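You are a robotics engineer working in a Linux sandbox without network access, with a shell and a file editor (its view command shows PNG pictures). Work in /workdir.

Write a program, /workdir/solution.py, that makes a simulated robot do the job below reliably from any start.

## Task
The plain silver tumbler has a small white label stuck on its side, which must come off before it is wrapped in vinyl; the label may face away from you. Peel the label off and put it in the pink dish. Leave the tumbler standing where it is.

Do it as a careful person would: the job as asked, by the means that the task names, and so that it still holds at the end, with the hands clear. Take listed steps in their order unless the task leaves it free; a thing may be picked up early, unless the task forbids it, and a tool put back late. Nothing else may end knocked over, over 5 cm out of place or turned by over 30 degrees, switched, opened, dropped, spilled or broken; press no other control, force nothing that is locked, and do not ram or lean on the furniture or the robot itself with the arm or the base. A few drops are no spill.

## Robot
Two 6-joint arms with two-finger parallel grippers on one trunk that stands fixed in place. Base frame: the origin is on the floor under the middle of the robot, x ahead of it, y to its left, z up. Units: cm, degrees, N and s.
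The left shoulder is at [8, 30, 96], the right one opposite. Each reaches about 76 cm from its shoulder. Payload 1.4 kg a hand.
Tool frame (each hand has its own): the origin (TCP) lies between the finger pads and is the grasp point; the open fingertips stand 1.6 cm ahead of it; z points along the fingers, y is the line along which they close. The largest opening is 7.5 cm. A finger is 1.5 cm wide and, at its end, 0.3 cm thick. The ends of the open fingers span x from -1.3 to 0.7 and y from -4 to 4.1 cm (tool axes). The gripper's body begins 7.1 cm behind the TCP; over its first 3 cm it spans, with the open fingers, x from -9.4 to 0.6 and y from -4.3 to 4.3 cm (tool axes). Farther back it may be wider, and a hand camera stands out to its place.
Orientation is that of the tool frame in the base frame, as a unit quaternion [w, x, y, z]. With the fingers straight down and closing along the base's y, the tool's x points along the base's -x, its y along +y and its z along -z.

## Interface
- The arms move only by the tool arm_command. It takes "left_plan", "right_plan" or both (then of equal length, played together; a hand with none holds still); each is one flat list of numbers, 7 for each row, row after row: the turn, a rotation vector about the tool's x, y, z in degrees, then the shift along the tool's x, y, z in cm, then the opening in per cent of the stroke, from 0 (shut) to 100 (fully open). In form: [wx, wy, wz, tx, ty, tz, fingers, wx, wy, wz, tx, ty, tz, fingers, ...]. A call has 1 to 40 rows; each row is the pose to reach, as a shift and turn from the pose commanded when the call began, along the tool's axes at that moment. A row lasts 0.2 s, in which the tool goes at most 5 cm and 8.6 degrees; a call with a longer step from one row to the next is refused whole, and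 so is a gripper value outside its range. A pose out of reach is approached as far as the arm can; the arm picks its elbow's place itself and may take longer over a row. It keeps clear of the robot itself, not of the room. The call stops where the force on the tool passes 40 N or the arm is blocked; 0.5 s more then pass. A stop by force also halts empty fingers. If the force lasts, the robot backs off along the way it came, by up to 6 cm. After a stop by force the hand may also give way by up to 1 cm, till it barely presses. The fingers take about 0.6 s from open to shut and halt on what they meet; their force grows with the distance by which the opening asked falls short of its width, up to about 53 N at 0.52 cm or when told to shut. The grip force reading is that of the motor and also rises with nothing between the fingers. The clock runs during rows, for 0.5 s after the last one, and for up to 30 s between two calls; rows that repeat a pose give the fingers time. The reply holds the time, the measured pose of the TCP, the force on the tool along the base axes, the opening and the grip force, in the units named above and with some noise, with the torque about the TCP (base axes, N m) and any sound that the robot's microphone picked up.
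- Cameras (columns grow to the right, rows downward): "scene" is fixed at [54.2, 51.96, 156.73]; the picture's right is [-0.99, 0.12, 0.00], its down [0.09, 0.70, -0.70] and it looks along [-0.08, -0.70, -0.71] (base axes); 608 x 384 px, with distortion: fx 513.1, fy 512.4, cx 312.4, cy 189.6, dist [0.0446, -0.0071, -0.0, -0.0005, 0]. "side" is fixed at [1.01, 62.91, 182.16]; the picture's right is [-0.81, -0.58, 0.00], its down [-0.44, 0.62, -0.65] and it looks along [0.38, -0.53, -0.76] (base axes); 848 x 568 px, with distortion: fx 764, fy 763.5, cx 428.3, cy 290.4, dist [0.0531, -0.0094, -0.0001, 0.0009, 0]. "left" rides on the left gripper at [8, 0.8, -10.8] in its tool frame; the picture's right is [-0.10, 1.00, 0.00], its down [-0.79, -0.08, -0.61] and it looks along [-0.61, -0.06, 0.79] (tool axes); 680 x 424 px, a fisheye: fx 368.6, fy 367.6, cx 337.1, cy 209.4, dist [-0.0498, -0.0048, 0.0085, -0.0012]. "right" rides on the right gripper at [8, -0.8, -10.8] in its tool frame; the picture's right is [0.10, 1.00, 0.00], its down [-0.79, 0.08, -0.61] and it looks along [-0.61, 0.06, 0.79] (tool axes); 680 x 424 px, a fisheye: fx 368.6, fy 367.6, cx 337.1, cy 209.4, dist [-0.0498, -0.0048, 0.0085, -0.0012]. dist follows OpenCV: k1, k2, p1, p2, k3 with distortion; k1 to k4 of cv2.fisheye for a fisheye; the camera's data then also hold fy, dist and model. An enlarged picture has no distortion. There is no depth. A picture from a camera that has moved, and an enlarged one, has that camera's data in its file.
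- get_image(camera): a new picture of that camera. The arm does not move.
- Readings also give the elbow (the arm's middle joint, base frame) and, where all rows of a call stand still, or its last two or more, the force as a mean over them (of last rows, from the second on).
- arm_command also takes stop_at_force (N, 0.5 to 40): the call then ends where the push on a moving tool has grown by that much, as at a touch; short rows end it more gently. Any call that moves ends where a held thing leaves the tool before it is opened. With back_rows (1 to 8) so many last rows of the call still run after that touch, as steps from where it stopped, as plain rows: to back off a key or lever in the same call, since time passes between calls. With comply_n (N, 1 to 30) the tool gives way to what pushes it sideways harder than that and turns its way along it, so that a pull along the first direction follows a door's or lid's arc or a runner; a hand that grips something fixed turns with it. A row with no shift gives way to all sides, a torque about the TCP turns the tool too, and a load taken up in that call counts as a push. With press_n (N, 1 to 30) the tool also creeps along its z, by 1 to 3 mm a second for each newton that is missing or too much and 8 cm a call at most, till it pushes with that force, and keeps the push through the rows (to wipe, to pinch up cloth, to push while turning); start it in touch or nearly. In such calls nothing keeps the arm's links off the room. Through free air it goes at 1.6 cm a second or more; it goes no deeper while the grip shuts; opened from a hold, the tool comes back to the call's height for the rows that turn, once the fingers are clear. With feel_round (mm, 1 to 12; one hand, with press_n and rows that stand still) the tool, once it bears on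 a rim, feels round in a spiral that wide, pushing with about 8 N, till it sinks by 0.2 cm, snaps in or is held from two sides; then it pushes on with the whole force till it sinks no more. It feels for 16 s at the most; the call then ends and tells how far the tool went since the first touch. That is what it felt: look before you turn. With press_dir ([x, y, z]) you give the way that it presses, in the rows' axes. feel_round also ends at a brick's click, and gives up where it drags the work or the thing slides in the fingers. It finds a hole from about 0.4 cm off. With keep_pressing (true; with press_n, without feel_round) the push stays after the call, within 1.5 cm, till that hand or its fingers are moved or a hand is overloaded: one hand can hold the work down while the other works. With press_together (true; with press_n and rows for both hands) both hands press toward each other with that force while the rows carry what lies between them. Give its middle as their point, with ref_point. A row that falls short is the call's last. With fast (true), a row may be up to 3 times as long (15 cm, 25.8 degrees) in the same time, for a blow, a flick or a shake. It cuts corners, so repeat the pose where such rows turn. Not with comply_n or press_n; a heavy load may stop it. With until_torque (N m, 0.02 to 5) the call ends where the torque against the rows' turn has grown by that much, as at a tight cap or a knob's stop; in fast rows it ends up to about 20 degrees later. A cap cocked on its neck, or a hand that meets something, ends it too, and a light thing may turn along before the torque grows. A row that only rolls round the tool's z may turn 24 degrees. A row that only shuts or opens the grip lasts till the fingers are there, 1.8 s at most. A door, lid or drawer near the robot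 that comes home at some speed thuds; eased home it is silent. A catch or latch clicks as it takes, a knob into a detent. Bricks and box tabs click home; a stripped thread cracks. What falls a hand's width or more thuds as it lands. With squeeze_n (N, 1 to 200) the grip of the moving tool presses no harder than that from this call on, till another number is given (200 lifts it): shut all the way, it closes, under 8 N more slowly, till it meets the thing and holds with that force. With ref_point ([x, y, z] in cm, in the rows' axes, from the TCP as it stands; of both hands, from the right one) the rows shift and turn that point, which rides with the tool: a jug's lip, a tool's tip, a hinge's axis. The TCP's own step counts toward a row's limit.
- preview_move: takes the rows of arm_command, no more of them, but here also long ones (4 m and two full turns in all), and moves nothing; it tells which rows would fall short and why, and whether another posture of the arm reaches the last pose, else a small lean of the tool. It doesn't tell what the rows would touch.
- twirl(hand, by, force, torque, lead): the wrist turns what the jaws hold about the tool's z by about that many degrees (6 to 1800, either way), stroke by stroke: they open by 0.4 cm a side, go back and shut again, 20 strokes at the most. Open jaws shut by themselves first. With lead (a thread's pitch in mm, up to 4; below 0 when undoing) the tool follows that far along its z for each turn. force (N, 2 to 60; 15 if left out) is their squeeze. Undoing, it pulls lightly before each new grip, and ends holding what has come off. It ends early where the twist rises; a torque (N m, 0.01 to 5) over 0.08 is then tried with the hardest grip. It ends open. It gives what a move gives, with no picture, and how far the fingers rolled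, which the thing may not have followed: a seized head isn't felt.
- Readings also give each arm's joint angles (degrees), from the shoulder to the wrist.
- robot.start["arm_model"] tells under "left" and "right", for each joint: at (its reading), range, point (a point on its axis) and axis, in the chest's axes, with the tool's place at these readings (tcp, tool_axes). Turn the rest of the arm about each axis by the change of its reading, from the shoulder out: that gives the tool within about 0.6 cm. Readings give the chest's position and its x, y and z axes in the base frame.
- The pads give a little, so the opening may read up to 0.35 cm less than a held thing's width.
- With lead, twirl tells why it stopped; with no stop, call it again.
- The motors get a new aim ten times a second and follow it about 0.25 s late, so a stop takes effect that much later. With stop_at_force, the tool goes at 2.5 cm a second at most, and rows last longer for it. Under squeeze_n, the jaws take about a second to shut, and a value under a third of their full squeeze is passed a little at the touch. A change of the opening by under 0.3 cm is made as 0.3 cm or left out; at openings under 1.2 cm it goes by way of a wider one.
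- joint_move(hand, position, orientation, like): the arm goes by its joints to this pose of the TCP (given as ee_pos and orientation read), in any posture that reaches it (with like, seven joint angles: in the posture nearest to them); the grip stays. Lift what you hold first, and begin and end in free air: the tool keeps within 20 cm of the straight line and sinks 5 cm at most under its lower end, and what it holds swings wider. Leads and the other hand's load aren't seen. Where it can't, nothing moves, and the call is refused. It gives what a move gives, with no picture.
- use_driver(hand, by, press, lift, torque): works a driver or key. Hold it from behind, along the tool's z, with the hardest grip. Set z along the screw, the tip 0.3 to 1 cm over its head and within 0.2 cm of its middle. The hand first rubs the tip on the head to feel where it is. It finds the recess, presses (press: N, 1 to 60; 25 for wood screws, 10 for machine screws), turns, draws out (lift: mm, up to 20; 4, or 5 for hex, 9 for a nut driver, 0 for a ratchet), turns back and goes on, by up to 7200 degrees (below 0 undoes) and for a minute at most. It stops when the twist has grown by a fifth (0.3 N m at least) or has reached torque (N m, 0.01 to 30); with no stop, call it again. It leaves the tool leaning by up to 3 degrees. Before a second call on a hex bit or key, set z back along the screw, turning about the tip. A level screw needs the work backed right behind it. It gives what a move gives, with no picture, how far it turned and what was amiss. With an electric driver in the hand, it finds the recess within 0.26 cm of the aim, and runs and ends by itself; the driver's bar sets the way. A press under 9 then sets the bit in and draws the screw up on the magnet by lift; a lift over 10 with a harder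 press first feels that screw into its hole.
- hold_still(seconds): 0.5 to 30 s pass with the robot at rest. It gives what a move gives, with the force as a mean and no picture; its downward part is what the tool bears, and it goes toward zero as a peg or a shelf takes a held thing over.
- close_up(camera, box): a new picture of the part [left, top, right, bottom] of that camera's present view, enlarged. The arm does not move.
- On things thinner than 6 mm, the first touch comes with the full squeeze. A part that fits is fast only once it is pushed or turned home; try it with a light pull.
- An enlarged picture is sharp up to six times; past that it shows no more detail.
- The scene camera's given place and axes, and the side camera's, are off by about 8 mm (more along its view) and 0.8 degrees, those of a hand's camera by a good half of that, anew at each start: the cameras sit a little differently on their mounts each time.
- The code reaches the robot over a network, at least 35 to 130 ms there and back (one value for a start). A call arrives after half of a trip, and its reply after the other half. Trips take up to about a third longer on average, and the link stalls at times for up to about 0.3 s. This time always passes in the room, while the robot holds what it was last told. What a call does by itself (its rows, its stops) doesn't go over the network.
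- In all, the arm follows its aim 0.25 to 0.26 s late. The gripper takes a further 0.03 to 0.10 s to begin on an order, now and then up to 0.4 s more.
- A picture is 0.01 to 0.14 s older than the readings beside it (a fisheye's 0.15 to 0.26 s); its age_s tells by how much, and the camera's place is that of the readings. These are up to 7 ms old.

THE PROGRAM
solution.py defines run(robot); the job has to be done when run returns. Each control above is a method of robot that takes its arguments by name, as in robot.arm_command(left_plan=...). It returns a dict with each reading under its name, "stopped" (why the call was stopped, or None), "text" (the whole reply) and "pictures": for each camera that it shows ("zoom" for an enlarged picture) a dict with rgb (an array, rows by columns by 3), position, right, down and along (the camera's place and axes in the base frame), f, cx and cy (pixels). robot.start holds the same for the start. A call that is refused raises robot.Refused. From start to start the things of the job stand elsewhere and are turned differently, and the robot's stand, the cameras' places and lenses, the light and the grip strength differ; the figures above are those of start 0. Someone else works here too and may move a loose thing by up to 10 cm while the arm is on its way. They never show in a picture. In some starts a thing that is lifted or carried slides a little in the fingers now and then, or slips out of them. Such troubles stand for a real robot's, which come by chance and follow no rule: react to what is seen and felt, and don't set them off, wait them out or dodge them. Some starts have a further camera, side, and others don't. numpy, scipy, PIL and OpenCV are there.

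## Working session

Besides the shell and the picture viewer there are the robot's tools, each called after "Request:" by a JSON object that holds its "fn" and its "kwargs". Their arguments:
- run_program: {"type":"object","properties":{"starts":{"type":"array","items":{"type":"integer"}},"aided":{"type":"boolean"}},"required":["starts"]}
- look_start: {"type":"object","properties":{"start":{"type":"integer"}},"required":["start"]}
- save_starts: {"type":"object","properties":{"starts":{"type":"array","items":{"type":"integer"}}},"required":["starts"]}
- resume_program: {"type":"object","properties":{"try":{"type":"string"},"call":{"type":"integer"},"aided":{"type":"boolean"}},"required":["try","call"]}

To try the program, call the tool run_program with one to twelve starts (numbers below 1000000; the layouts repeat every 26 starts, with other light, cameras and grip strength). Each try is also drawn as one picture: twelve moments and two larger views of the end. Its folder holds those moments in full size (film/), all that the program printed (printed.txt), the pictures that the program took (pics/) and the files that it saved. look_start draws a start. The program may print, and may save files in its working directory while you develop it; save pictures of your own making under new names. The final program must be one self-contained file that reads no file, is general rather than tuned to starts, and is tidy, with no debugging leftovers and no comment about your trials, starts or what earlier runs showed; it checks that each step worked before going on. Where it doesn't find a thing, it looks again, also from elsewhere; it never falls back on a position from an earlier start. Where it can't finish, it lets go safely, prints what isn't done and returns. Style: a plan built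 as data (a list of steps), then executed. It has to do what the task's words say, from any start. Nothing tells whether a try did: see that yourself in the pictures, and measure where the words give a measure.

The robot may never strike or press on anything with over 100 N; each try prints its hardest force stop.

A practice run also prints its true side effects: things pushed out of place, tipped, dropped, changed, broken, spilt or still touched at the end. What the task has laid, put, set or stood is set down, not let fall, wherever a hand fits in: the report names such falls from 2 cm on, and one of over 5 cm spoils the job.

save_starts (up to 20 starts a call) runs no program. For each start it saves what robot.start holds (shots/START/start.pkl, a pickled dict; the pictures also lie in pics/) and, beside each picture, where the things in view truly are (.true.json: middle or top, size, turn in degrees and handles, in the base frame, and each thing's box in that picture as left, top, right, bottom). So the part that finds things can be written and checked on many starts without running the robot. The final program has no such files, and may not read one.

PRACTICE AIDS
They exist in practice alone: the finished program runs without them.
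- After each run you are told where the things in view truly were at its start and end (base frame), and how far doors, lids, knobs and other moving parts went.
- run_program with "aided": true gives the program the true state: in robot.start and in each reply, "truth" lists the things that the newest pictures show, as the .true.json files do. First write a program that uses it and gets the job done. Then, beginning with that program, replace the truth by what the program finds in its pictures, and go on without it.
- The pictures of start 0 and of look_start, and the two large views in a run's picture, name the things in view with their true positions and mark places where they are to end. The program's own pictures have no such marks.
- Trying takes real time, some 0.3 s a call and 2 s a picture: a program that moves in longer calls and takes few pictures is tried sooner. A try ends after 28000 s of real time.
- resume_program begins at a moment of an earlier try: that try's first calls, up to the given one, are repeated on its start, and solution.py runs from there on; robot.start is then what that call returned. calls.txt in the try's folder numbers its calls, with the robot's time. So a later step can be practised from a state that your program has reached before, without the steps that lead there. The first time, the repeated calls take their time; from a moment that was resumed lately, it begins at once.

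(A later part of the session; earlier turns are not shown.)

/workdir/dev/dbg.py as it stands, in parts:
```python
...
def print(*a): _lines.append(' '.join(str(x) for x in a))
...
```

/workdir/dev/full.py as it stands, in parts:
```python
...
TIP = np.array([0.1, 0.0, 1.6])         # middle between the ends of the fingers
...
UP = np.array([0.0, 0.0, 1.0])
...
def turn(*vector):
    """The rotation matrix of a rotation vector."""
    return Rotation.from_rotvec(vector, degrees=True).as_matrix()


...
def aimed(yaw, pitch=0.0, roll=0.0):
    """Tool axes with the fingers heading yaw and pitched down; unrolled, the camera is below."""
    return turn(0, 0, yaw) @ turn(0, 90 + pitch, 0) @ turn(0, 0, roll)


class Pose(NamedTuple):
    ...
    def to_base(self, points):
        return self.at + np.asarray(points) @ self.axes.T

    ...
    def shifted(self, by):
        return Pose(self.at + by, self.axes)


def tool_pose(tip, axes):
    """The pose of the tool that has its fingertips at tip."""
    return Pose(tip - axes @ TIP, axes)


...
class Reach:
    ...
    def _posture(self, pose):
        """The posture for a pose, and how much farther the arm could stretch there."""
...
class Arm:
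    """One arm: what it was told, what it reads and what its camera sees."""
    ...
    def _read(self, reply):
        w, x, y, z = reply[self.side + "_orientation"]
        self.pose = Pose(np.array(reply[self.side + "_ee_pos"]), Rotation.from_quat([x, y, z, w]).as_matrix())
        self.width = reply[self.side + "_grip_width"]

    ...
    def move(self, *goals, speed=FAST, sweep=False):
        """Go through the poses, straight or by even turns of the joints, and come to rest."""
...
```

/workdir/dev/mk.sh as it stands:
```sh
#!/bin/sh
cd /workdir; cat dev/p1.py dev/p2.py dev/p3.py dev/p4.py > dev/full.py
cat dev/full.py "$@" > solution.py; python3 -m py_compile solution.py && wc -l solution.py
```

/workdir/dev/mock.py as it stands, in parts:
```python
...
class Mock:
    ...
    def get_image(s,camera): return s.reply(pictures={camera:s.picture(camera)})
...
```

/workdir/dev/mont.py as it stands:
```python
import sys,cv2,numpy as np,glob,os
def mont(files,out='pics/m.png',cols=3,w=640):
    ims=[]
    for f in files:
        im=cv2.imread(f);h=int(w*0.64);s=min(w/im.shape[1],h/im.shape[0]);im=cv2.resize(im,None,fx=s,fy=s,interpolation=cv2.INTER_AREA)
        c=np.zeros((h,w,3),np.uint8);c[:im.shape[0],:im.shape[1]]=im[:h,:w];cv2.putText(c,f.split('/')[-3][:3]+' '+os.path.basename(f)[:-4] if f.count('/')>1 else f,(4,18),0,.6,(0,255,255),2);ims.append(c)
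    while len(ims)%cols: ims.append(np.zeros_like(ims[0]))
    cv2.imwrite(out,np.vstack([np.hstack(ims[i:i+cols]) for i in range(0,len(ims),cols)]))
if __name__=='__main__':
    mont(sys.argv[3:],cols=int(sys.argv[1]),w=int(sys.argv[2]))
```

Request:
{"fn": "resume_program", "kwargs": {"try": "runs/036_start41", "call": 34, "aided": true}}

```text
start 41: the program ran to its end; ended at 74 s after 16 calls; force stops 0; side effects: scrap dish was pushed out of place; scrap dish is still touched; size label is still touched; vinyl wad does not stay where it was left; picture: runs/038_start41/film.png
truly, at the start (base frame, cm): size label middle [68.3, 10.0, 95.0], turned -90.0 degrees; scrap dish middle [65.1, -7.5, 81.5], turned -147.0 degrees; vinyl wad middle [63.9, -8.3, 81.1], turned -147.0 degrees; vinyl wad middle [66.1, -7.0, 81.0], turned -147.0 degrees; blank tumbler middle [72.0, 10.0, 90.2], turned -180.0 degrees; vinyl squeegee middle [79.0, -40.1, 80.5], turned -82.0 degrees
truly, at the end (base frame, cm): size label middle [63.4, -5.9, 81.5], turned 169.0 degrees; scrap dish middle [64.7, -7.1, 82.5], turned -146.0 degrees; vinyl wad middle [62.1, -7.7, 81.6], turned -146.0 degrees; vinyl wad middle [65.0, -5.1, 81.6], turned -157.0 degrees; blank tumbler middle [72.0, 10.0, 90.2], turned -180.0 degrees; tumbler cradle middle [84.5, -27.0, 82.1], turned -90.0 degrees; vinyl overhang middle [84.2, 20.1, 83.6], its own corners [[83.7, 20.2, 80.0], [83.7, 20.2, 80.0], [84.6, 19.9, 80.0], [84.6, 19.9, 80.0]], 39% lying open; long vinyl strip middle [90.3, 14.9, 81.2], its own corners [[94.4, 12.1, 82.6], [85.0, 18.5, 80.2], [85.4, 18.9, 80.1], [94.5, 12.1, 82.1]], 100% lying open; snowflake tumbler middle [93.8, 16.3, 83.7], turned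 -111.0 degrees; weeding pen button middle [98.4, 4.7, 80.6], slid to -0.0 (shut 0.0, open 0.5); weeding pen middle [100.9, -1.5, 80.7], turned 21.0 degrees; vinyl squeegee middle [79.0, -40.1, 80.5], turned -82.0 degrees; short vinyl strip middle [91.9, 19.8, 81.4], its own corners [[87.2, 22.9, 83.4], [96.6, 16.4, 80.2], [96.3, 16.0, 80.0], [86.9, 22.9, 82.9]], 100% lying open
truly, parts that move: weeding pen button slides from 0 (shut) to 5 (open) mm: -0 at the start, -0 to -0 on the way, -0 at the end
62.1 [63.69, -6.78, 82.25] [36.9, 65.6, 0.0, 64.4, -8.6, 93.7, -71.9] [-1.1, 0.9, -2.7] [[63.6, -7.8, 83.2]]
64.2 [63.57, -4.93, 79.59] [35.0, 81.8, 0.0, 23.2, 36.6, 90.7, -71.9] [9.8, -6.6, -1.8] [[65.6, -7.5, 84.9]]
65.3 [64.04, -5.22, 80.82] [35.0, 80.7, 0.0, 23.6, 35.3, 90.7, -71.9] [9.1, -8.1, -3.4] [[65.4, -7.4, 86.1]]
    left 0.169 [61.57  5.97 88.  ] [[65.3, -7.3, 85.8]]
    scene 0.111 [ 90.57 -60.98 140.35] [[65.2, -7.2, 85.5]]
    side 0.11 [ 47.18  69.12 140.42] [[65.0, -7.1, 85.2]]
66.8 [64.33, -5.43, 81.39] [34.9, 80.6, 0.0, 23.3, 34.7, 90.7, -71.9] [8.7, -6.9, -0.6] [[63.4, -5.9, 81.5]]
    left 0.183 [61.74  5.81 88.38] [[63.4, -5.9, 81.5]]
    scene 0.135 [ 90.57 -60.98 140.35] [[63.4, -5.9, 81.5]]
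    side 0.137 [ 47.18  69.12 140.42] [[63.4, -5.9, 81.5]]
68.2 [64.34, -5.43, 81.39] [34.9, 80.5, 0.0, 23.4, 34.6, 90.7, -71.9] [8.5, -6.5, -1.0] [[63.4, -5.9, 81.5]]
69.2 [64.34, -5.43, 81.39] [34.9, 80.5, 0.0, 23.4, 34.6, 90.7, -71.9] [8.0, -7.5, -2.3] [[63.4, -5.9, 81.5]]
70.3 [64.34, -5.43, 81.4] [34.9, 80.5, 0.0, 23.4, 34.6, 90.7, -71.9] [7.3, -6.6, -1.7] [[63.4, -5.9, 81.5]]
71.5 [64.34, -5.42, 81.4] [34.9, 80.5, 0.0, 23.5, 34.6, 90.7, -71.9] [8.1, -5.9, -1.0] [[63.4, -5.9, 81.5]]
72.6 [64.34, -5.42, 81.4] [34.9, 80.5, 0.0, 23.5, 34.6, 90.7, -71.9] [8.2, -5.6, -1.1] [[63.4, -5.9, 81.5]]
73.6 [64.34, -5.41, 81.4] [34.9, 80.5, 0.0, 23.5, 34.6, 90.7, -71.9] [8.6, -6.1, -1.1] [[63.4, -5.9, 81.5]]
```

```bash
cd /workdir && ls runs/038_start41/pics runs/038_start41/film | tr '\n' ' '; python3 dev/mont.py 3 520 $(ls runs/038_start41/pics/*.png | tail -6)
```

```text
runs/038_start41/film: 00_60s.png 01_60s.png 02_65s.png 03_65s.png 04_66s.png 05_66s.png 06_67s.png 07_67s.png 08_73s.png 09_73s.png 10_74s.png 11_74s.png  runs/038_start41/pics: 046_left.json 046_left.png 050_left.json 050_left.png 051_scene.json 051_scene.png 052_side.json 052_side.png 054_left.json 054_left.png 055_scene.json 055_scene.png 056_side.json 056_side.png 
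```

View /workdir/pics/m.png

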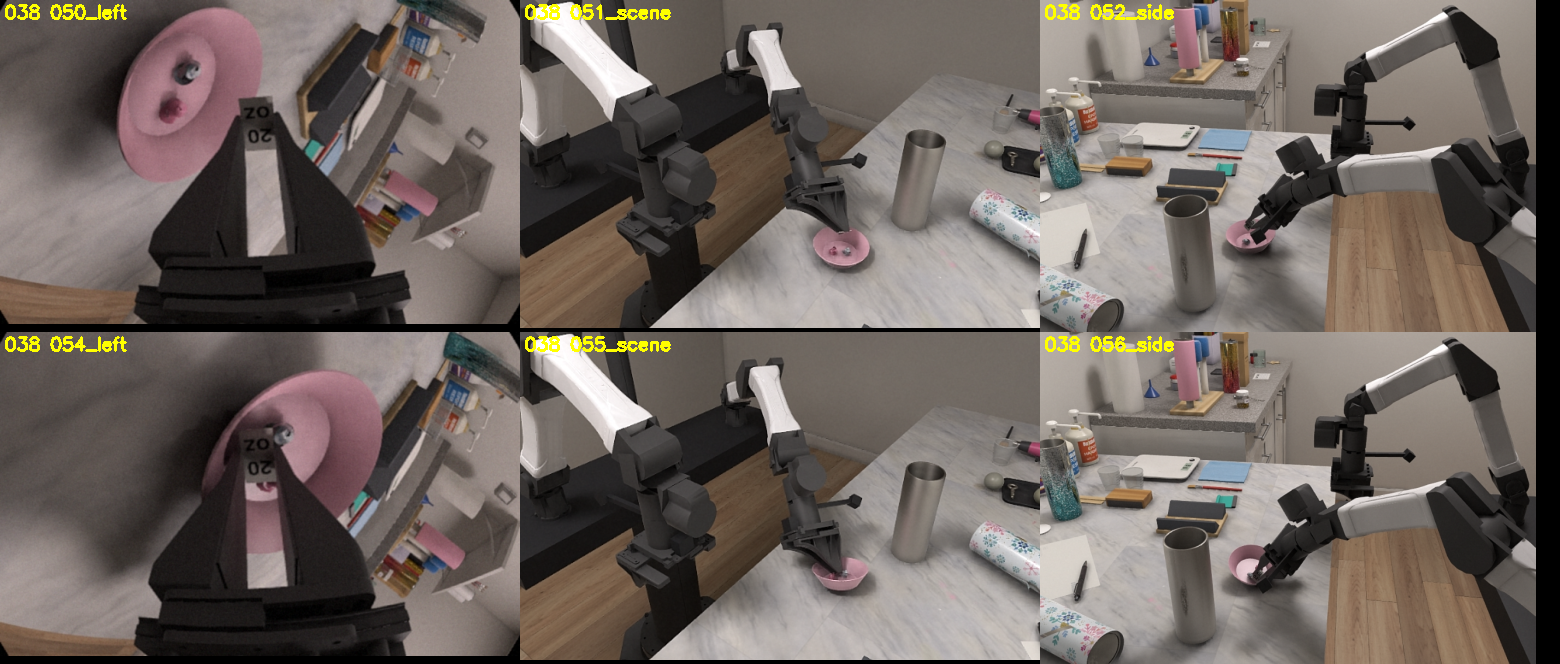

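```bash
cd /workdir && cat > dev/x5.py <<'E'

np.set_printoptions(precision=2, suppress=True, linewidth=200)
def run(robot):
    global TURN_SPEED, LEAST_SPARE
    robot.start['pictures'] = robot.get_image(camera='left')['pictures']
    a = Arm(robot, 'left'); a.opening = 0
    def show(r):
        a._read(r); t=[t['centre'] for t in r.get('truth') or () if t['name'] == 'size label']
        print(r['t'], a.pose.to_base(TIP), np.array(r['left_joint angles'])[[1,3,4]], 'cmd', a.reach._posture(a.command)[0][1:4].round(), 'true-read', *(x - a.pose.to_base(TIP) for x in t))
    real = robot
    class S:
        def arm_command(s, **k):
            s.r = real.arm_command(**k); return s.r
    a.robot = S()
    def go(p, n=2):
        a.move(p, speed=3); show(a.robot.r)
        for i in range(n): show(robot.hold_still(seconds=0.5))
    d = Pose(np.array([66.21, -7.94, 76.77]), turn(1.46, 4.47, 0))
    p0 = a.command.shifted(7 * UP); go(p0, 1)
    for TURN_SPEED, LEAST_SPARE in ((25, .25), (8, .25), (25, 1.5)):
        print('--', TURN_SPEED, LEAST_SPARE)
        go(tool_pose(d.to_base([0, 1.4, 9.9]), d.axes @ aimed(-32, 45, 75)), 3); print(' back'); go(p0)
E
dev/mk.sh dev/x5.py
```

```text
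1130 solution.py
```

Request:
{"fn": "resume_program", "kwargs": {"try": "runs/036_start41", "call": 34, "aided": true}}

```text
start 41: the program ran to its end; ended at 103 s after 24 calls; force stops 0; side effects: size label is still touched; picture: runs/039_start41/film.png
truly, at the start (base frame, cm): size label middle [68.3, 10.0, 95.0], turned -90.0 degrees; scrap dish middle [65.1, -7.5, 81.5], turned -147.0 degrees; vinyl wad middle [63.9, -8.3, 81.1], turned -147.0 degrees; vinyl wad middle [66.1, -7.0, 81.0], turned -147.0 degrees; blank tumbler middle [72.0, 10.0, 90.2], turned -180.0 degrees; vinyl squeegee middle [79.0, -40.1, 80.5], turned -82.0 degrees
truly, at the end (base frame, cm): size label middle [64.0, -7.5, 90.7], turned 179.0 degrees; scrap dish middle [65.2, -7.6, 81.5], turned -146.0 degrees; vinyl wad middle [64.0, -8.5, 81.1], turned -146.0 degrees; vinyl wad middle [66.1, -7.1, 81.0], turned -146.0 degrees; blank tumbler middle [72.0, 10.0, 90.2], turned -180.0 degrees; tumbler cradle middle [84.5, -27.0, 82.1], turned -90.0 degrees; vinyl overhang middle [84.2, 20.1, 83.6], its own corners [[83.7, 20.2, 80.0], [83.7, 20.2, 80.0], [84.6, 19.9, 80.0], [84.6, 19.9, 80.0]], 39% lying open; long vinyl strip middle [90.3, 14.9, 81.2], its own corners [[94.4, 12.1, 82.6], [85.0, 18.5, 80.2], [85.4, 18.9, 80.1], [94.5, 12.1, 82.1]], 100% lying open; snowflake tumbler middle [93.8, 16.3, 83.7], turned -111.0 degrees; vinyl squeegee middle [79.0, -40.1, 80.5], turned -82.0 degrees; weeding pen button middle [98.4, 4.7, 80.6], slid to -0.0 (shut 0.0, open 0.5); weeding pen middle [100.9, -1.5, 80.7], turned 21.0 degrees; short vinyl strip middle [91.9, 19.8, 81.4], its own corners [[87.2, 22.9, 83.4], [96.6, 16.4, 80.2], [96.3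, 16.0, 80.0], [86.9, 22.9, 82.9]], 100% lying open
truly, parts that move: weeding pen button slides from 0 (shut) to 5 (open) mm: -0 at the start, -0 to -0 on the way, -0 at the end
65.8 [64.97 -7.37 88.11] [58.8 61.3  1.5] cmd [58. 48. 15.] true-read [-1.27 -0.43  1.79]
66.9 [64.98 -7.38 88.13] [58.8 61.3  1.5] cmd [58. 48. 15.] true-read [-1.28 -0.42  1.77]
-- 25 0.25
70.5 [64.65 -5.31 88.76] [71.4 23.1 42.6] cmd [72. 11. 56.] true-read [-0.45 -0.99  4.94]
71.6 [64.38 -5.09 87.99] [72.1 22.7 43.7] cmd [72. 11. 56.] true-read [-1.68 -0.21  1.61]
72.7 [64.24 -5.   87.48] [73.  21.5 44.7] cmd [72. 11. 56.] true-read [-1.94  0.    1.12]
73.8 [64.24 -4.99 87.47] [73.  21.5 44.6] cmd [72. 11. 56.] true-read [-1.94 -0.01  1.13]
 back
76.0 [65.31 -7.35 91.48] [55.4 63.1 -0.6] cmd [58. 48. 15.] true-read [-5.31  2.95 -6.38]
77.1 [65.07 -7.17 90.35] [56.  63.2  0.3] cmd [58. 48. 15.] true-read [-3.57  1.57 -3.65]
78.2 [65.06 -7.17 90.32] [56.  63.2  0.3] cmd [58. 48. 15.] true-read [-1.56  0.07  1.08]
-- 8 0.25
82.0 [64.6  -5.26 88.89] [71.4 22.8 43. ] cmd [72. 11. 56.] true-read [-0.5  -1.04  4.91]
83.1 [64.47 -5.13 88.45] [72.1 21.9 43.9] cmd [72. 11. 56.] true-read [-1.87 -0.07  1.15]
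84.2 [64.36 -5.07 88.16] [72.1 22.3 43.9] cmd [72. 11. 56.] true-read [-1.86 -0.03  1.24]
85.3 [64.36 -5.06 88.15] [72.1 22.3 43.9] cmd [72. 11. 56.] true-read [-1.86 -0.04  1.25]
 back
88.9 [64.74 -6.96 88.94] [56.8 62.9  2. ] cmd [58. 48. 15.] true-read [-3.14  1.36 -2.74]
90.0 [64.88 -7.06 89.34] [56.8 62.4  2. ] cmd [58. 48. 15.] true-read [-1.18 -0.14  1.86]
91.0 [64.95 -7.12 89.51] [56.8 62.1  2. ] cmd [58. 48. 15.] true-read [-1.15 -0.18  1.89]
-- 25 1.5
94.7 [63.43 -4.35 87.1 ] [63.6 41.5 33.4] cmd [64. 28. 48.] true-read [-1.03 -0.65  1.4 ]
95.7 [63.43 -4.34 87.11] [63.6 41.5 33.4] cmd [64. 28. 48.] true-read [-1.03 -0.66  1.39]
96.8 [63.43 -4.34 87.11] [63.6 41.5 33.4] cmd [64. 28. 48.] true-read [-1.03 -0.66  1.39]
97.9 [63.43 -4.33 87.11] [63.6 41.5 33.4] cmd [64. 28. 48.] true-read [-1.03 -0.67  1.39]
 back
100.5 [65.15 -7.36 88.87] [58.2 60.8  2.1] cmd [58. 48. 15.] true-read [-1.15 -0.14  1.83]
101.6 [65.15 -7.37 88.87] [58.2 60.8  2.1] cmd [58. 48. 15.] true-read [-1.15 -0.13  1.83]
102.7 [65.14 -7.37 88.87] [58.2 60.8  2.1] cmd [58. 48. 15.] true-read [-1.14 -0.13  1.83]
```

```bash
cd /workdir && ls dev && wc -l dev/p*.py && cat dev/mk.sh && cat dev/p1.py
```

```text
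base.py
dbg.py
e1.py
e2.py
e3.py
full.py
ink.npy
ink2.npy
lay.py
ld.py
lg.py
mk.sh
mock.py
mont.py
p1.py
p2.py
p3.py
p3_b.py
p4.py
p4_b.py
p4_old.py
reach.py
sm.py
t1.py
t10.py
t11.py
t12.py
t13.py
t14.py
t15.py
t16.py
t17.py
t18.py
t19.py
t2.py
t20.py
t21.py
t3.py
t4.py
t5.py
t6.py
t7.py
t8.py
t9.py
x1.py
x2.py
x3.py
x4.py
x5.py
  210 dev/p1.py
  262 dev/p2.py
  228 dev/p3.py
  202 dev/p3_b.py
  408 dev/p4.py
  395 dev/p4_b.py
  265 dev/p4_old.py
 1970 total
#!/bin/sh
cd /workdir; cat dev/p1.py dev/p2.py dev/p3.py dev/p4.py > dev/full.py
cat dev/full.py "$@" > solution.py; python3 -m py_compile solution.py && wc -l solution.py
"""Peel the label off the silver tumbler and lay it in the pink dish.

The label is flat and the wall is round, so its long edges stand a little proud.
One hand sets its fingertips on the wall on either side of it, pinches it lightly
by those edges, draws it off and sets it down in the dish. The fixed cameras give
rough places; everything near a thing is steered by the hand's own camera.

Units: cm, degrees, N.
"""
import itertools
from collections import Counter
from typing import Callable, NamedTuple

import cv2
import numpy as np
from scipy import ndimage
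from scipy.optimize import least_squares
from scipy.spatial.transform import Rotation

# ------------------------------------------------------------------ the things

TABLE_Z = 80.0
TUMBLER_RADIUS, TUMBLER_HEIGHT = 3.7, 20.5
DISH_RADIUS, DISH_FOOT_RADIUS, DISH_HEIGHT, DISH_FLOOR = 5.4, 3.6, 3.0, 0.4
SCRAP_HEIGHT = 1.4
LABEL_WIDTH, LABEL_LENGTH = 1.6, 3.0
LABEL_HEIGHT = 15.0                     # of its middle above the table; only a first guess

# The label's print in cells of 0.5 mm, as tenths of ink, by the first row of each line.
PRINT_CELLS_PER_CM = 20
PRINT_LINES = {9: """
.......12221........1221........
......58999961....16999971......
.....6999999981...799999981.....
....29993138994..4997226995.....
....5995...4995..7992..1998.....
....1221...4996.1998....7991....
...........7994.1997....6992....
..........6998..2997....6993....
........169992..2997....6993....
.......179982...2997....6993....
......189971....1997....6992....
.....189961......998....7991....
.....7996........7991..1998.....
....49982111111..4996115995.....
....79999999998...799999981.....
....89999999998...17999972......
....22222222222.....2442........
""", 37: """
........12321......111.1111.....
......279999951...5999999992....
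.....3999879997...5999999992....
....19993..17994...11115997.....
....4997....3998......29981.....
....6995....19991....18993......
....7994.....9991....7994.......
....6994....19991...5996........
....5995....1999...49971........
....29981...5996..29981.........
.....79973259992..8997444443....
.....1799999993..19999999997....
.......3688751...16777777775....
"""}

# -------------------------------------------------------- the hand (tool axes)

STROKE = 7.5
TIP = np.array([0.1, 0.0, 1.6])         # middle between the ends of the fingers
TIP_CORNER = np.array([0.5, 0.0, 1.6])  # the same for the corners that the camera sees
TIP_THICKNESS = 0.3
UP = np.array([0.0, 0.0, 1.0])

# ------------------------------------------------------------------ the motions

ROWS_PER_CALL, ROW_SECONDS = 40, 0.2
FAST, CARRY, SLOW, TURN_SPEED = 13.0, 8.0, 3.0, 25.0    # mean speeds, per second
LEAST_SPARE = 0.25                      # of reach; a straight arm does not follow its command
DESCENT_LAG = 0.8                       # how far the command lies below a sinking hand
JOINT_PLAY = 1.7                        # how far a command turns upward before the hand follows
REST_LIFT = 12.0                        # of a resting hand above where it starts
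CALIBRATION_TURNS = ((0, 70), (10, 62), (-10, 66), (20, 70), (0, 55), (-20, 75))     # yaw, pitch
DETOURS = ((0, 0), (0, 4), (6, 0), (6, 6), (12, 4), (18, 8))    # toward the robot, up
VANTAGES = (0, 15, -15, 45, -45, 75, -75)                       # round the tumbler

PINCH_OPENING, PINCH_FORCE = 3.0, 3.0
PINCH_PRESS = 0.55                      # how far the fingertips go beyond the label's face
PINCH_DEPTHS = (-3.8, -2.3, -0.9, PINCH_PRESS)
PINCH_TILTS = (4, 0, -5)                # of the fingers; the later ones gain reach
PINCH_SWINGS = (1.8, 2.2, 2.8, 3.5)     # by attempt; these gain more, but a finger may miss its edge

# The pinch is shallow, so the fingers stay level until the label is low over the dish.
# A stage is their pitch, and how far they are above and behind their lowest pose at that pitch.
HOVER, APPROACH, ENTRY = (-3.0, 5.5, 3.0), (3.0, 2.2, 1.0), (7.0, 0.0, 0.0)
RELEASE_OPENING = 2.2
RELEASE_PITCHES = range(15, 61, 3)
LOW_ENOUGH, HIGHEST_RELEASE = 1.9, 5.4  # of the fingertips above the dish's foot


class Failed(Exception):
    """A step did not bring what it should."""


class Lost(Failed):
    """The label is not in the fingers."""


# -------------------------------------------------------------------- geometry

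def unit(v):
    return v / np.linalg.norm(v, axis=-1, keepdims=True)


def turn(*vector):
    """The rotation matrix of a rotation vector."""
    return Rotation.from_rotvec(vector, degrees=True).as_matrix()


def turn_vector(matrix):
    return Rotation.from_matrix(matrix).as_rotvec(degrees=True)


def heading(v):
    return np.degrees(np.arctan2(v[1], v[0]))


def level(yaw):
    """The horizontal unit vector with this heading."""
    return np.stack([np.cos(np.radians(yaw)), np.sin(np.radians(yaw)), 0 * yaw], -1)


def aimed(yaw, pitch=0.0, roll=0.0):
    """Tool axes with the fingers heading yaw and pitched down; unrolled, the camera is below."""
    return turn(0, 0, yaw) @ turn(0, 90 + pitch, 0) @ turn(0, 0, roll)


class Pose(NamedTuple):
    at: np.ndarray
    axes: np.ndarray

    def to_base(self, points):
        return self.at + np.asarray(points) @ self.axes.T

    def to_own(self, points):
        return (np.asarray(points) - self.at) @ self.axes

    def shifted(self, by):
        return Pose(self.at + by, self.axes)


def tool_pose(tip, axes):
    """The pose of the tool that has its fingertips at tip."""
    return Pose(tip - axes @ TIP, axes)


def grid(xs, ys):
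    """Points of the plane z = 0; x grows along the rows and y along the columns."""
    x, y = np.meshgrid(xs, ys, indexing="ij")
    return np.stack([x, y, np.zeros_like(x)], -1)


class View:
    """A picture with its camera; offset corrects the camera's given place."""

    def __init__(self, picture, offset=0.0):
        self.rgb = np.asarray(picture["rgb"], np.float32)
        self.grey = self.rgb.mean(2)
        axes = np.column_stack([picture["right"], picture["down"], picture["along"]])
        self.pose = Pose(np.asarray(picture["position"]) + offset, axes)
        self.focal = np.array([picture["f"], picture.get("fy", picture["f"])])
        self.centre = np.array([picture["cx"], picture["cy"]])
        self.size = np.array(self.grey.shape[::-1])
        self.fisheye = picture.get("model") == "fisheye"
        self.dist = list(picture.get("dist", [0, 0]))[:4 if self.fisheye else 2]

    def _stretch(self, r):
        return 1 + sum(k * r ** (2 * i + 2) for i, k in enumerate(self.dist))

    def project(self, points):
        own = self.pose.to_own(points)
        off = np.linalg.norm(own[..., :2], axis=-1, keepdims=True) + 1e-9
        angle = np.minimum(np.arctan2(off, own[..., 2:]), 1.35 if self.fisheye else 1.0)
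        r = angle if self.fisheye else np.tan(angle)
        return self.centre + self.focal * own[..., :2] / off * r * self._stretch(r)

    def rays(self, pixels):
        flat = (np.asarray(pixels) - self.centre) / self.focal
        seen = r = np.linalg.norm(flat, axis=-1, keepdims=True) + 1e-9
        for _ in range(6):
            r = seen / self._stretch(r)
        angle = r if self.fisheye else np.arctan(r)
        return np.concatenate([flat / seen * np.sin(angle), np.cos(angle)], -1) @ self.pose.axes.T

    def shows(self, points, margin=0):
        pixels = self.project(points)
        return np.all((pixels >= margin) & (pixels <= self.size - 1 - margin), axis=-1)

    def sample(self, image, points):
        """The values of an image of this view where the points lie."""
        pixels = self.project(points)
        return ndimage.map_coordinates(image, [pixels[..., 1], pixels[..., 0]], order=1, mode="nearest")

    def pixels_per_cm(self, point):
        return self.focal[0] / np.linalg.norm(point - self.pose.at)

    def box(self, point, radius):
        """The square of the picture that shows a ball."""
        half = min(radius * self.pixels_per_cm(point), self.size.min() / 2 - 1)
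        u, v = np.clip(self.project(point), half, self.size - 1 - half)
        return [int(u - half), int(v - half), int(u + half), int(v + half)]
```

```bash
cd /workdir && cat dev/p2.py
```

```text
# ---------------------------------------------------------------------- vision

def blur(image, sigma):
    return cv2.GaussianBlur(image, (0, 0), sigma)


def disc(diameter):
    size = 2 * int(diameter / 2) + 1
    return cv2.getStructuringElement(cv2.MORPH_ELLIPSE, (size, size))


def best_place(places, scores):
    return places[np.unravel_index(np.argmax(scores), scores.shape)]


def table_places(step):
    """The part of the table top that the arms may reach."""
    return grid(np.arange(42, 92, step), np.arange(-45, 45, step)) + TABLE_Z * UP


def tumbler_scores(view, feet):
    """How well the outline of a plain, open, upright tumbler fits the view at each place."""
    light = blur(np.log(view.grey + 8), 0.9)
    slopes = [cv2.Sobel(light, cv2.CV_32F, *order) / 8 for order in ((1, 0), (0, 1))]
    chroma = np.log(blur(view.rgb, 1.0) + 8)
    chroma -= chroma.mean(2, keepdims=True)
    colourful = np.linalg.norm(chroma - np.median(chroma, axis=(0, 1)), axis=2)

    def edge(points, tangent):
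        along = unit(view.project(points + 0.1 * tangent) - view.project(points))
        du, dv = (view.sample(slope, points) for slope in slopes)
        across = np.abs(du * along[..., 1] - dv * along[..., 0])
        lengthwise = np.abs(du * along[..., 0] + dv * along[..., 1])
        return np.clip((across - 1.5 * lengthwise) / 0.04, 0, 1) * view.shows(points)

    top = feet + TUMBLER_HEIGHT * UP
    toward = unit((view.pose.at - feet) * [1, 1, 0])
    aside = np.cross(UP, toward)
    angles, heights = np.arange(0, 360, 18.0), np.linspace(2, TUMBLER_HEIGHT - 2, 8)
    rim = np.mean([edge(top + (TUMBLER_RADIUS - 0.3) * level(a), level(a + 90)) for a in angles], 0)
    flanks = [np.mean([edge(feet + side * TUMBLER_RADIUS * aside + h * UP, UP) for h in heights], 0)
              for side in (-1, 1)]
    wall = [feet + TUMBLER_RADIUS * toward + h * UP for h in heights]
    outside = np.median([view.sample(light, p) for p in wall[4:]], 0)
    inside = np.mean([view.sample(light, top + 1.8 * level(a)) for a in angles[::4]], 0)
    tint = np.mean([view.sample(colourful, p) for p in wall], 0)
    return (rim + 0.5 * sum(flanks) + np.clip(outside - inside, -0.5, 0.5) * view.shows(top)
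            - np.clip(4 * (tint - 0.12), 0, 1))


def find_tumbler(views):
    """The likeliest place of the tumbler's foot."""
    feet = table_places(0.4)
    maps = [blur(ndimage.maximum_filter(tumbler_scores(view, feet), 9), 2.0) for view in views]
    return best_place(feet, np.mean(maps, 0))


def pinkness(view):
    """About 1 on the dish and about 0 on grey things, wood and strong reds."""
    red, green, blue = np.log(blur(view.rgb, 0.8) + 6).transpose(2, 0, 1)
    warm, cool = red - green, blue - green
    greyish = (view.grey > np.percentile(view.grey, 50)) & (warm - cool < 0.25) & (warm < 0.25)
    if greyish.any():
        warm, cool = warm - np.median(warm[greyish]), cool - np.median(cool[greyish])
    return np.clip(np.minimum(warm / 0.2, (warm + 2 * cool) / 0.35), 0, 1) * (warm < 0.85)


def find_dish(views):
    """The score and the rough place of the dish's foot, from whole views of the table."""
    step = 0.5
    feet = table_places(step)
    offsets = np.linalg.norm(grid(*[np.arange(-9, 9.1, step)] * 2), axis=-1)
    inner, outer = offsets < DISH_RADIUS, (offsets > DISH_RADIUS + 1) & (offsets < 9)
    kernel = (inner / inner.sum() - 1.5 * outer / outer.sum()).astype(np.float32)
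    middle = feet + (DISH_HEIGHT - 0.5) * UP
    maps = [cv2.filter2D(view.sample(pinkness(view), middle) * view.shows(middle), -1, kernel)
            for view in views]
    weights = [np.clip(scores.max(), 0.01, 1) ** 4 for scores in maps]
    foot = best_place(feet, np.average(maps, 0, weights))
    near = np.linalg.norm(feet - foot, axis=-1) < 3
    return max(scores[near].max() for scores in maps), foot


def fit_dish(view, guess, hidden):
    """The pose of the dish's foot from its outline in a near view, or None."""
    pink = cv2.morphologyEx(((pinkness(view) > 0.5) & (hidden == 0)).astype(np.uint8), cv2.MORPH_OPEN, disc(5))
    outlines = cv2.findContours(pink, cv2.RETR_EXTERNAL, cv2.CHAIN_APPROX_NONE)[0]
    middle = guess.to_base(DISH_HEIGHT * UP)
    reach = DISH_RADIUS * view.pixels_per_cm(middle)
    outlines = [o for o in outlines if cv2.contourArea(o) > 0.3 * reach ** 2
                and cv2.pointPolygonTest(o, view.project(middle).tolist(), True) > -reach]
    if not outlines:
        return None
    pixels = np.concatenate(outlines)[:, 0]
    hull = cv2.convexHull(pixels)
    free = np.array([cv2.pointPolygonTest(hull, pixel, True) < 2.5 for pixel in pixels.tolist()])
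    free &= cv2.dilate(hidden, disc(7))[pixels[:, 1], pixels[:, 0]] == 0
    free &= np.all((pixels > 3) & (pixels < view.size - 4), 1)
    if free.sum() < 1.5 * reach:
        return None
    ahead = unit(middle - view.pose.at)
    aside = unit(np.cross(ahead, UP + 0.01))
    eye = Pose(view.pose.at, np.column_stack([aside, np.cross(ahead, aside), ahead]))
    ring = level(np.arange(0, 360, 5.0))
    shape = np.concatenate([DISH_FOOT_RADIUS * ring, DISH_RADIUS * ring + DISH_HEIGHT * UP])

    def flat(points):
        own = eye.to_own(points)
        return own[:, :2] / own[:, 2:] * np.linalg.norm(middle - eye.at)

    seen = flat(eye.at + view.rays(pixels[free][::2]))

    def posed(x):
        return Pose(guess.at + x[:3], turn(x[3], x[4], 0) @ guess.axes)

    def misses(x):
        corners = flat(posed(x).to_base(shape))
        corners = corners[cv2.convexHull(corners.astype(np.float32), returnPoints=False)[:, 0]]
        normals = unit((np.roll(corners, -1, 0) - corners) @ [[0, -1], [1, 0]])
        return np.r_[np.max(seen @ normals.T - np.sum(corners * normals, 1), 1), x[:3] / 30, x[3:] / 15]

    x = np.zeros(5)
    for tolerance in (2.0, 0.4, 0.08):
        x = least_squares(misses, x, loss="cauchy", f_scale=tolerance, x_scale=[1, 1, 1, 4, 4]).x
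    fitting = np.abs(misses(x)[:-5]) < 0.2
    if 2 * fitting.sum() < 1.5 * reach or fitting.mean() < 0.65 or abs(x[2]) > 5:
        return None
    return posed(x)


def shows_dish(view, dish, hidden):
    """Whether the view is pink where the dish's wall should be."""
    wall = dish.to_base((DISH_RADIUS - 1) * level(np.arange(0, 360, 10.0)) + (DISH_HEIGHT - 0.7) * UP)
    wall = wall[view.shows(wall) & (view.sample(hidden, wall) == 0)]
    return np.sum(view.sample(pinkness(view), wall) > 0.5) > 0.7 * len(wall)


def white_area(view, dish):
    """How much of the dish's opening is filled by patches as pale as paper; broad glare is none."""
    step = 0.1
    opening = grid(*[np.arange(-DISH_RADIUS, DISH_RADIUS, step)] * 2)
    within = np.linalg.norm(opening, axis=-1) < DISH_RADIUS - 0.4
    points = dish.to_base(opening + DISH_HEIGHT * UP)
    red, green = (view.sample(np.log(blur(view.rgb[..., c], 1.5) + 6), points) for c in (0, 1))
    pale = (green - red - np.median((green - red)[within])) * within
    narrow = cv2.morphologyEx(pale, cv2.MORPH_TOPHAT, disc(2.3 / step)) > 0.15
    bright = green > np.median(green[within]) - 0.25
    return np.sum((pale > 0.18) & narrow & bright) * step ** 2


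def find_scraps(view, dish):
    """Points of the dish's floor (in its own axes) that something other than the dish covers."""
    floor = grid(*[np.arange(-DISH_FOOT_RADIUS, DISH_FOOT_RADIUS, 0.1)] * 2) + DISH_FLOOR * UP
    points = dish.to_base(floor + 0.4 * SCRAP_HEIGHT * UP)
    colour = np.stack([view.sample(np.log(view.rgb[..., c] + 6), points) for c in range(3)], -1)
    within = np.linalg.norm(floor[..., :2], axis=-1) < DISH_FOOT_RADIUS - 0.5
    colour -= np.median(colour[within], 0)
    odd = np.linalg.norm(colour - 0.7 * colour.mean(-1, keepdims=True), axis=-1) > 0.15
    odd = cv2.morphologyEx((odd & within).astype(np.uint8), cv2.MORPH_CLOSE, disc(5))
    odd = cv2.morphologyEx(odd, cv2.MORPH_OPEN, disc(3))
    return floor[::2, ::2][odd[::2, ::2] > 0]


def print_image():
    """The label's ink, upright. In the label's axes x runs down it and z into the wall."""
    image = np.zeros((round(LABEL_LENGTH * PRINT_CELLS_PER_CM), round(LABEL_WIDTH * PRINT_CELLS_PER_CM)),
                     np.float32)
    for first, art in PRINT_LINES.items():
        for row, cells in enumerate(art.split(), first):
            image[row] = [int(cell) / 9 for cell in cells.replace(".", "0")]
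    return image


PRINT = print_image()


def label_cells(rows, columns, cells_per_cm):
    """The middles of a patch of cells about the label's middle, in the order of its picture."""
    return grid((np.arange(rows) - (rows - 1) / 2) / cells_per_cm,
                ((columns - 1) / 2 - np.arange(columns)) / cells_per_cm)


def ink_of(view, near):
    """How much darker than its ground each thin stroke is."""
    scale = view.pixels_per_cm(near)
    grey = blur(view.grey.astype(np.float64), max(0.5, 0.02 * scale))
    return 1 - grey / (cv2.morphologyEx(grey, cv2.MORPH_CLOSE, disc(0.28 * scale + 2)) + 1)


def search_label(view, ink, guesses, span):
    """The pose, in the plane of one of the guesses, where the print matches best."""
    cells_per_cm = 12
    size = int(2 * span * cells_per_cm)
    cells = label_cells(size + int(LABEL_LENGTH * cells_per_cm), size + int(LABEL_WIDTH * cells_per_cm),
                        cells_per_cm)
    model = blur(cv2.resize(PRINT, (19, 36), interpolation=cv2.INTER_AREA), 0.8)
    best = (-1.0, None)
    for guess in guesses:
        points = guess.to_base(cells)
        patch = blur(view.sample(ink, points) * view.shows(points), 0.8).astype(np.float32)
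        patch[::7, ::5] += 0.1          # keeps blank ground from matching by chance
        _, score, _, (column, row) = cv2.minMaxLoc(cv2.matchTemplate(patch, model, cv2.TM_CCOEFF_NORMED))
        if score > best[0]:
            best = (score, Pose(points[row:row + 36, column:column + 19].mean((0, 1)), guess.axes))
    return best[1]


def refine_label(view, ink, guess):
    """The label's pose near a guess, and how well its print matches there (1 at best)."""
    cells = label_cells(*PRINT.shape, PRINT_CELLS_PER_CM)

    def standard(image, sigma):
        image = blur(image.astype(np.float64), sigma)[3:-3, 1:-1].ravel()
        return (image - image.mean()) / (np.linalg.norm(image - image.mean()) + 1e-6)

    def posed(x):
        return Pose(guess.to_base(x[:3]), guess.axes @ turn(*x[3:]))

    def misses(x, sigma):
        seen = view.sample(ink, posed(x).to_base(cells))
        return np.r_[standard(seen, sigma) - standard(PRINT, sigma), x[3:] / 500]

    x = np.zeros(6)
    for sigma in (2.5, 0.8):
        x = least_squares(misses, x, args=(sigma,), x_scale=[0.1, 0.1, 0.5, 3, 3, 3], max_nfev=25).x
    return 1 - np.sum(misses(x, 0.8)[:-3] ** 2) / 2, posed(x)


def find_label(view, guesses, span):
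    """The label's pose within span of one of the guesses, or None."""
    ink = ink_of(view, guesses[0].at)
    guesses = [Pose(view.pose.at + depth * (guess.at - view.pose.at), guess.axes)
               for depth in (0.85, 1.0, 1.15) for guess in guesses]
    match, pose = refine_label(view, ink, search_label(view, ink, guesses, span))
    return pose if match > 0.8 else None


def camera_error(view, tool, opening):
    """How far the hand's camera sits from its given place (tool axes), by the open fingertips."""
    step = 0.02
    corner = tool.to_base(TIP_CORNER)
    across = tool.axes[:, 1]
    ahead = unit(np.cross(across, corner - view.pose.at))
    ahead *= np.sign(ahead @ tool.axes[:, 2])
    plane = Pose(corner, np.column_stack([-ahead, across, np.cross(across, ahead)]))
    tips = []
    for side in (-1, 1):
        cells = grid(np.arange(-1.3, 1.8, step), side * opening / 2 + np.arange(-1.3, 1.3, step))
        patch = blur(view.sample(view.grey, plane.to_base(cells)), 1.0)
        finger, ground = np.percentile(patch[-20:], 10), np.median(patch[:30])
        blobs, _ = ndimage.label(patch < (finger + ground) / 2)
        blob = blobs == np.bincount(blobs[-1][blobs[-1] > 0], minlength=1).argmax()
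        if ground < 1.6 * finger or blob[0].any():
            return None
        end = cells[blob][cells[blob][:, 0] < cells[blob][:, 0].min() + 0.12]
        tips.append(end.mean(0) - [0.07, 0, 0])
    scale = (tips[1][1] - tips[0][1]) / (opening + TIP_THICKNESS)
    sight = (plane.to_base(np.mean(tips, 0)) - view.pose.at) / scale
    error = tool.axes.T @ (corner - sight - view.pose.at)
    return error if np.linalg.norm(error) < 1.6 and abs(tips[0][0] - tips[1][0]) < 0.25 else None
```

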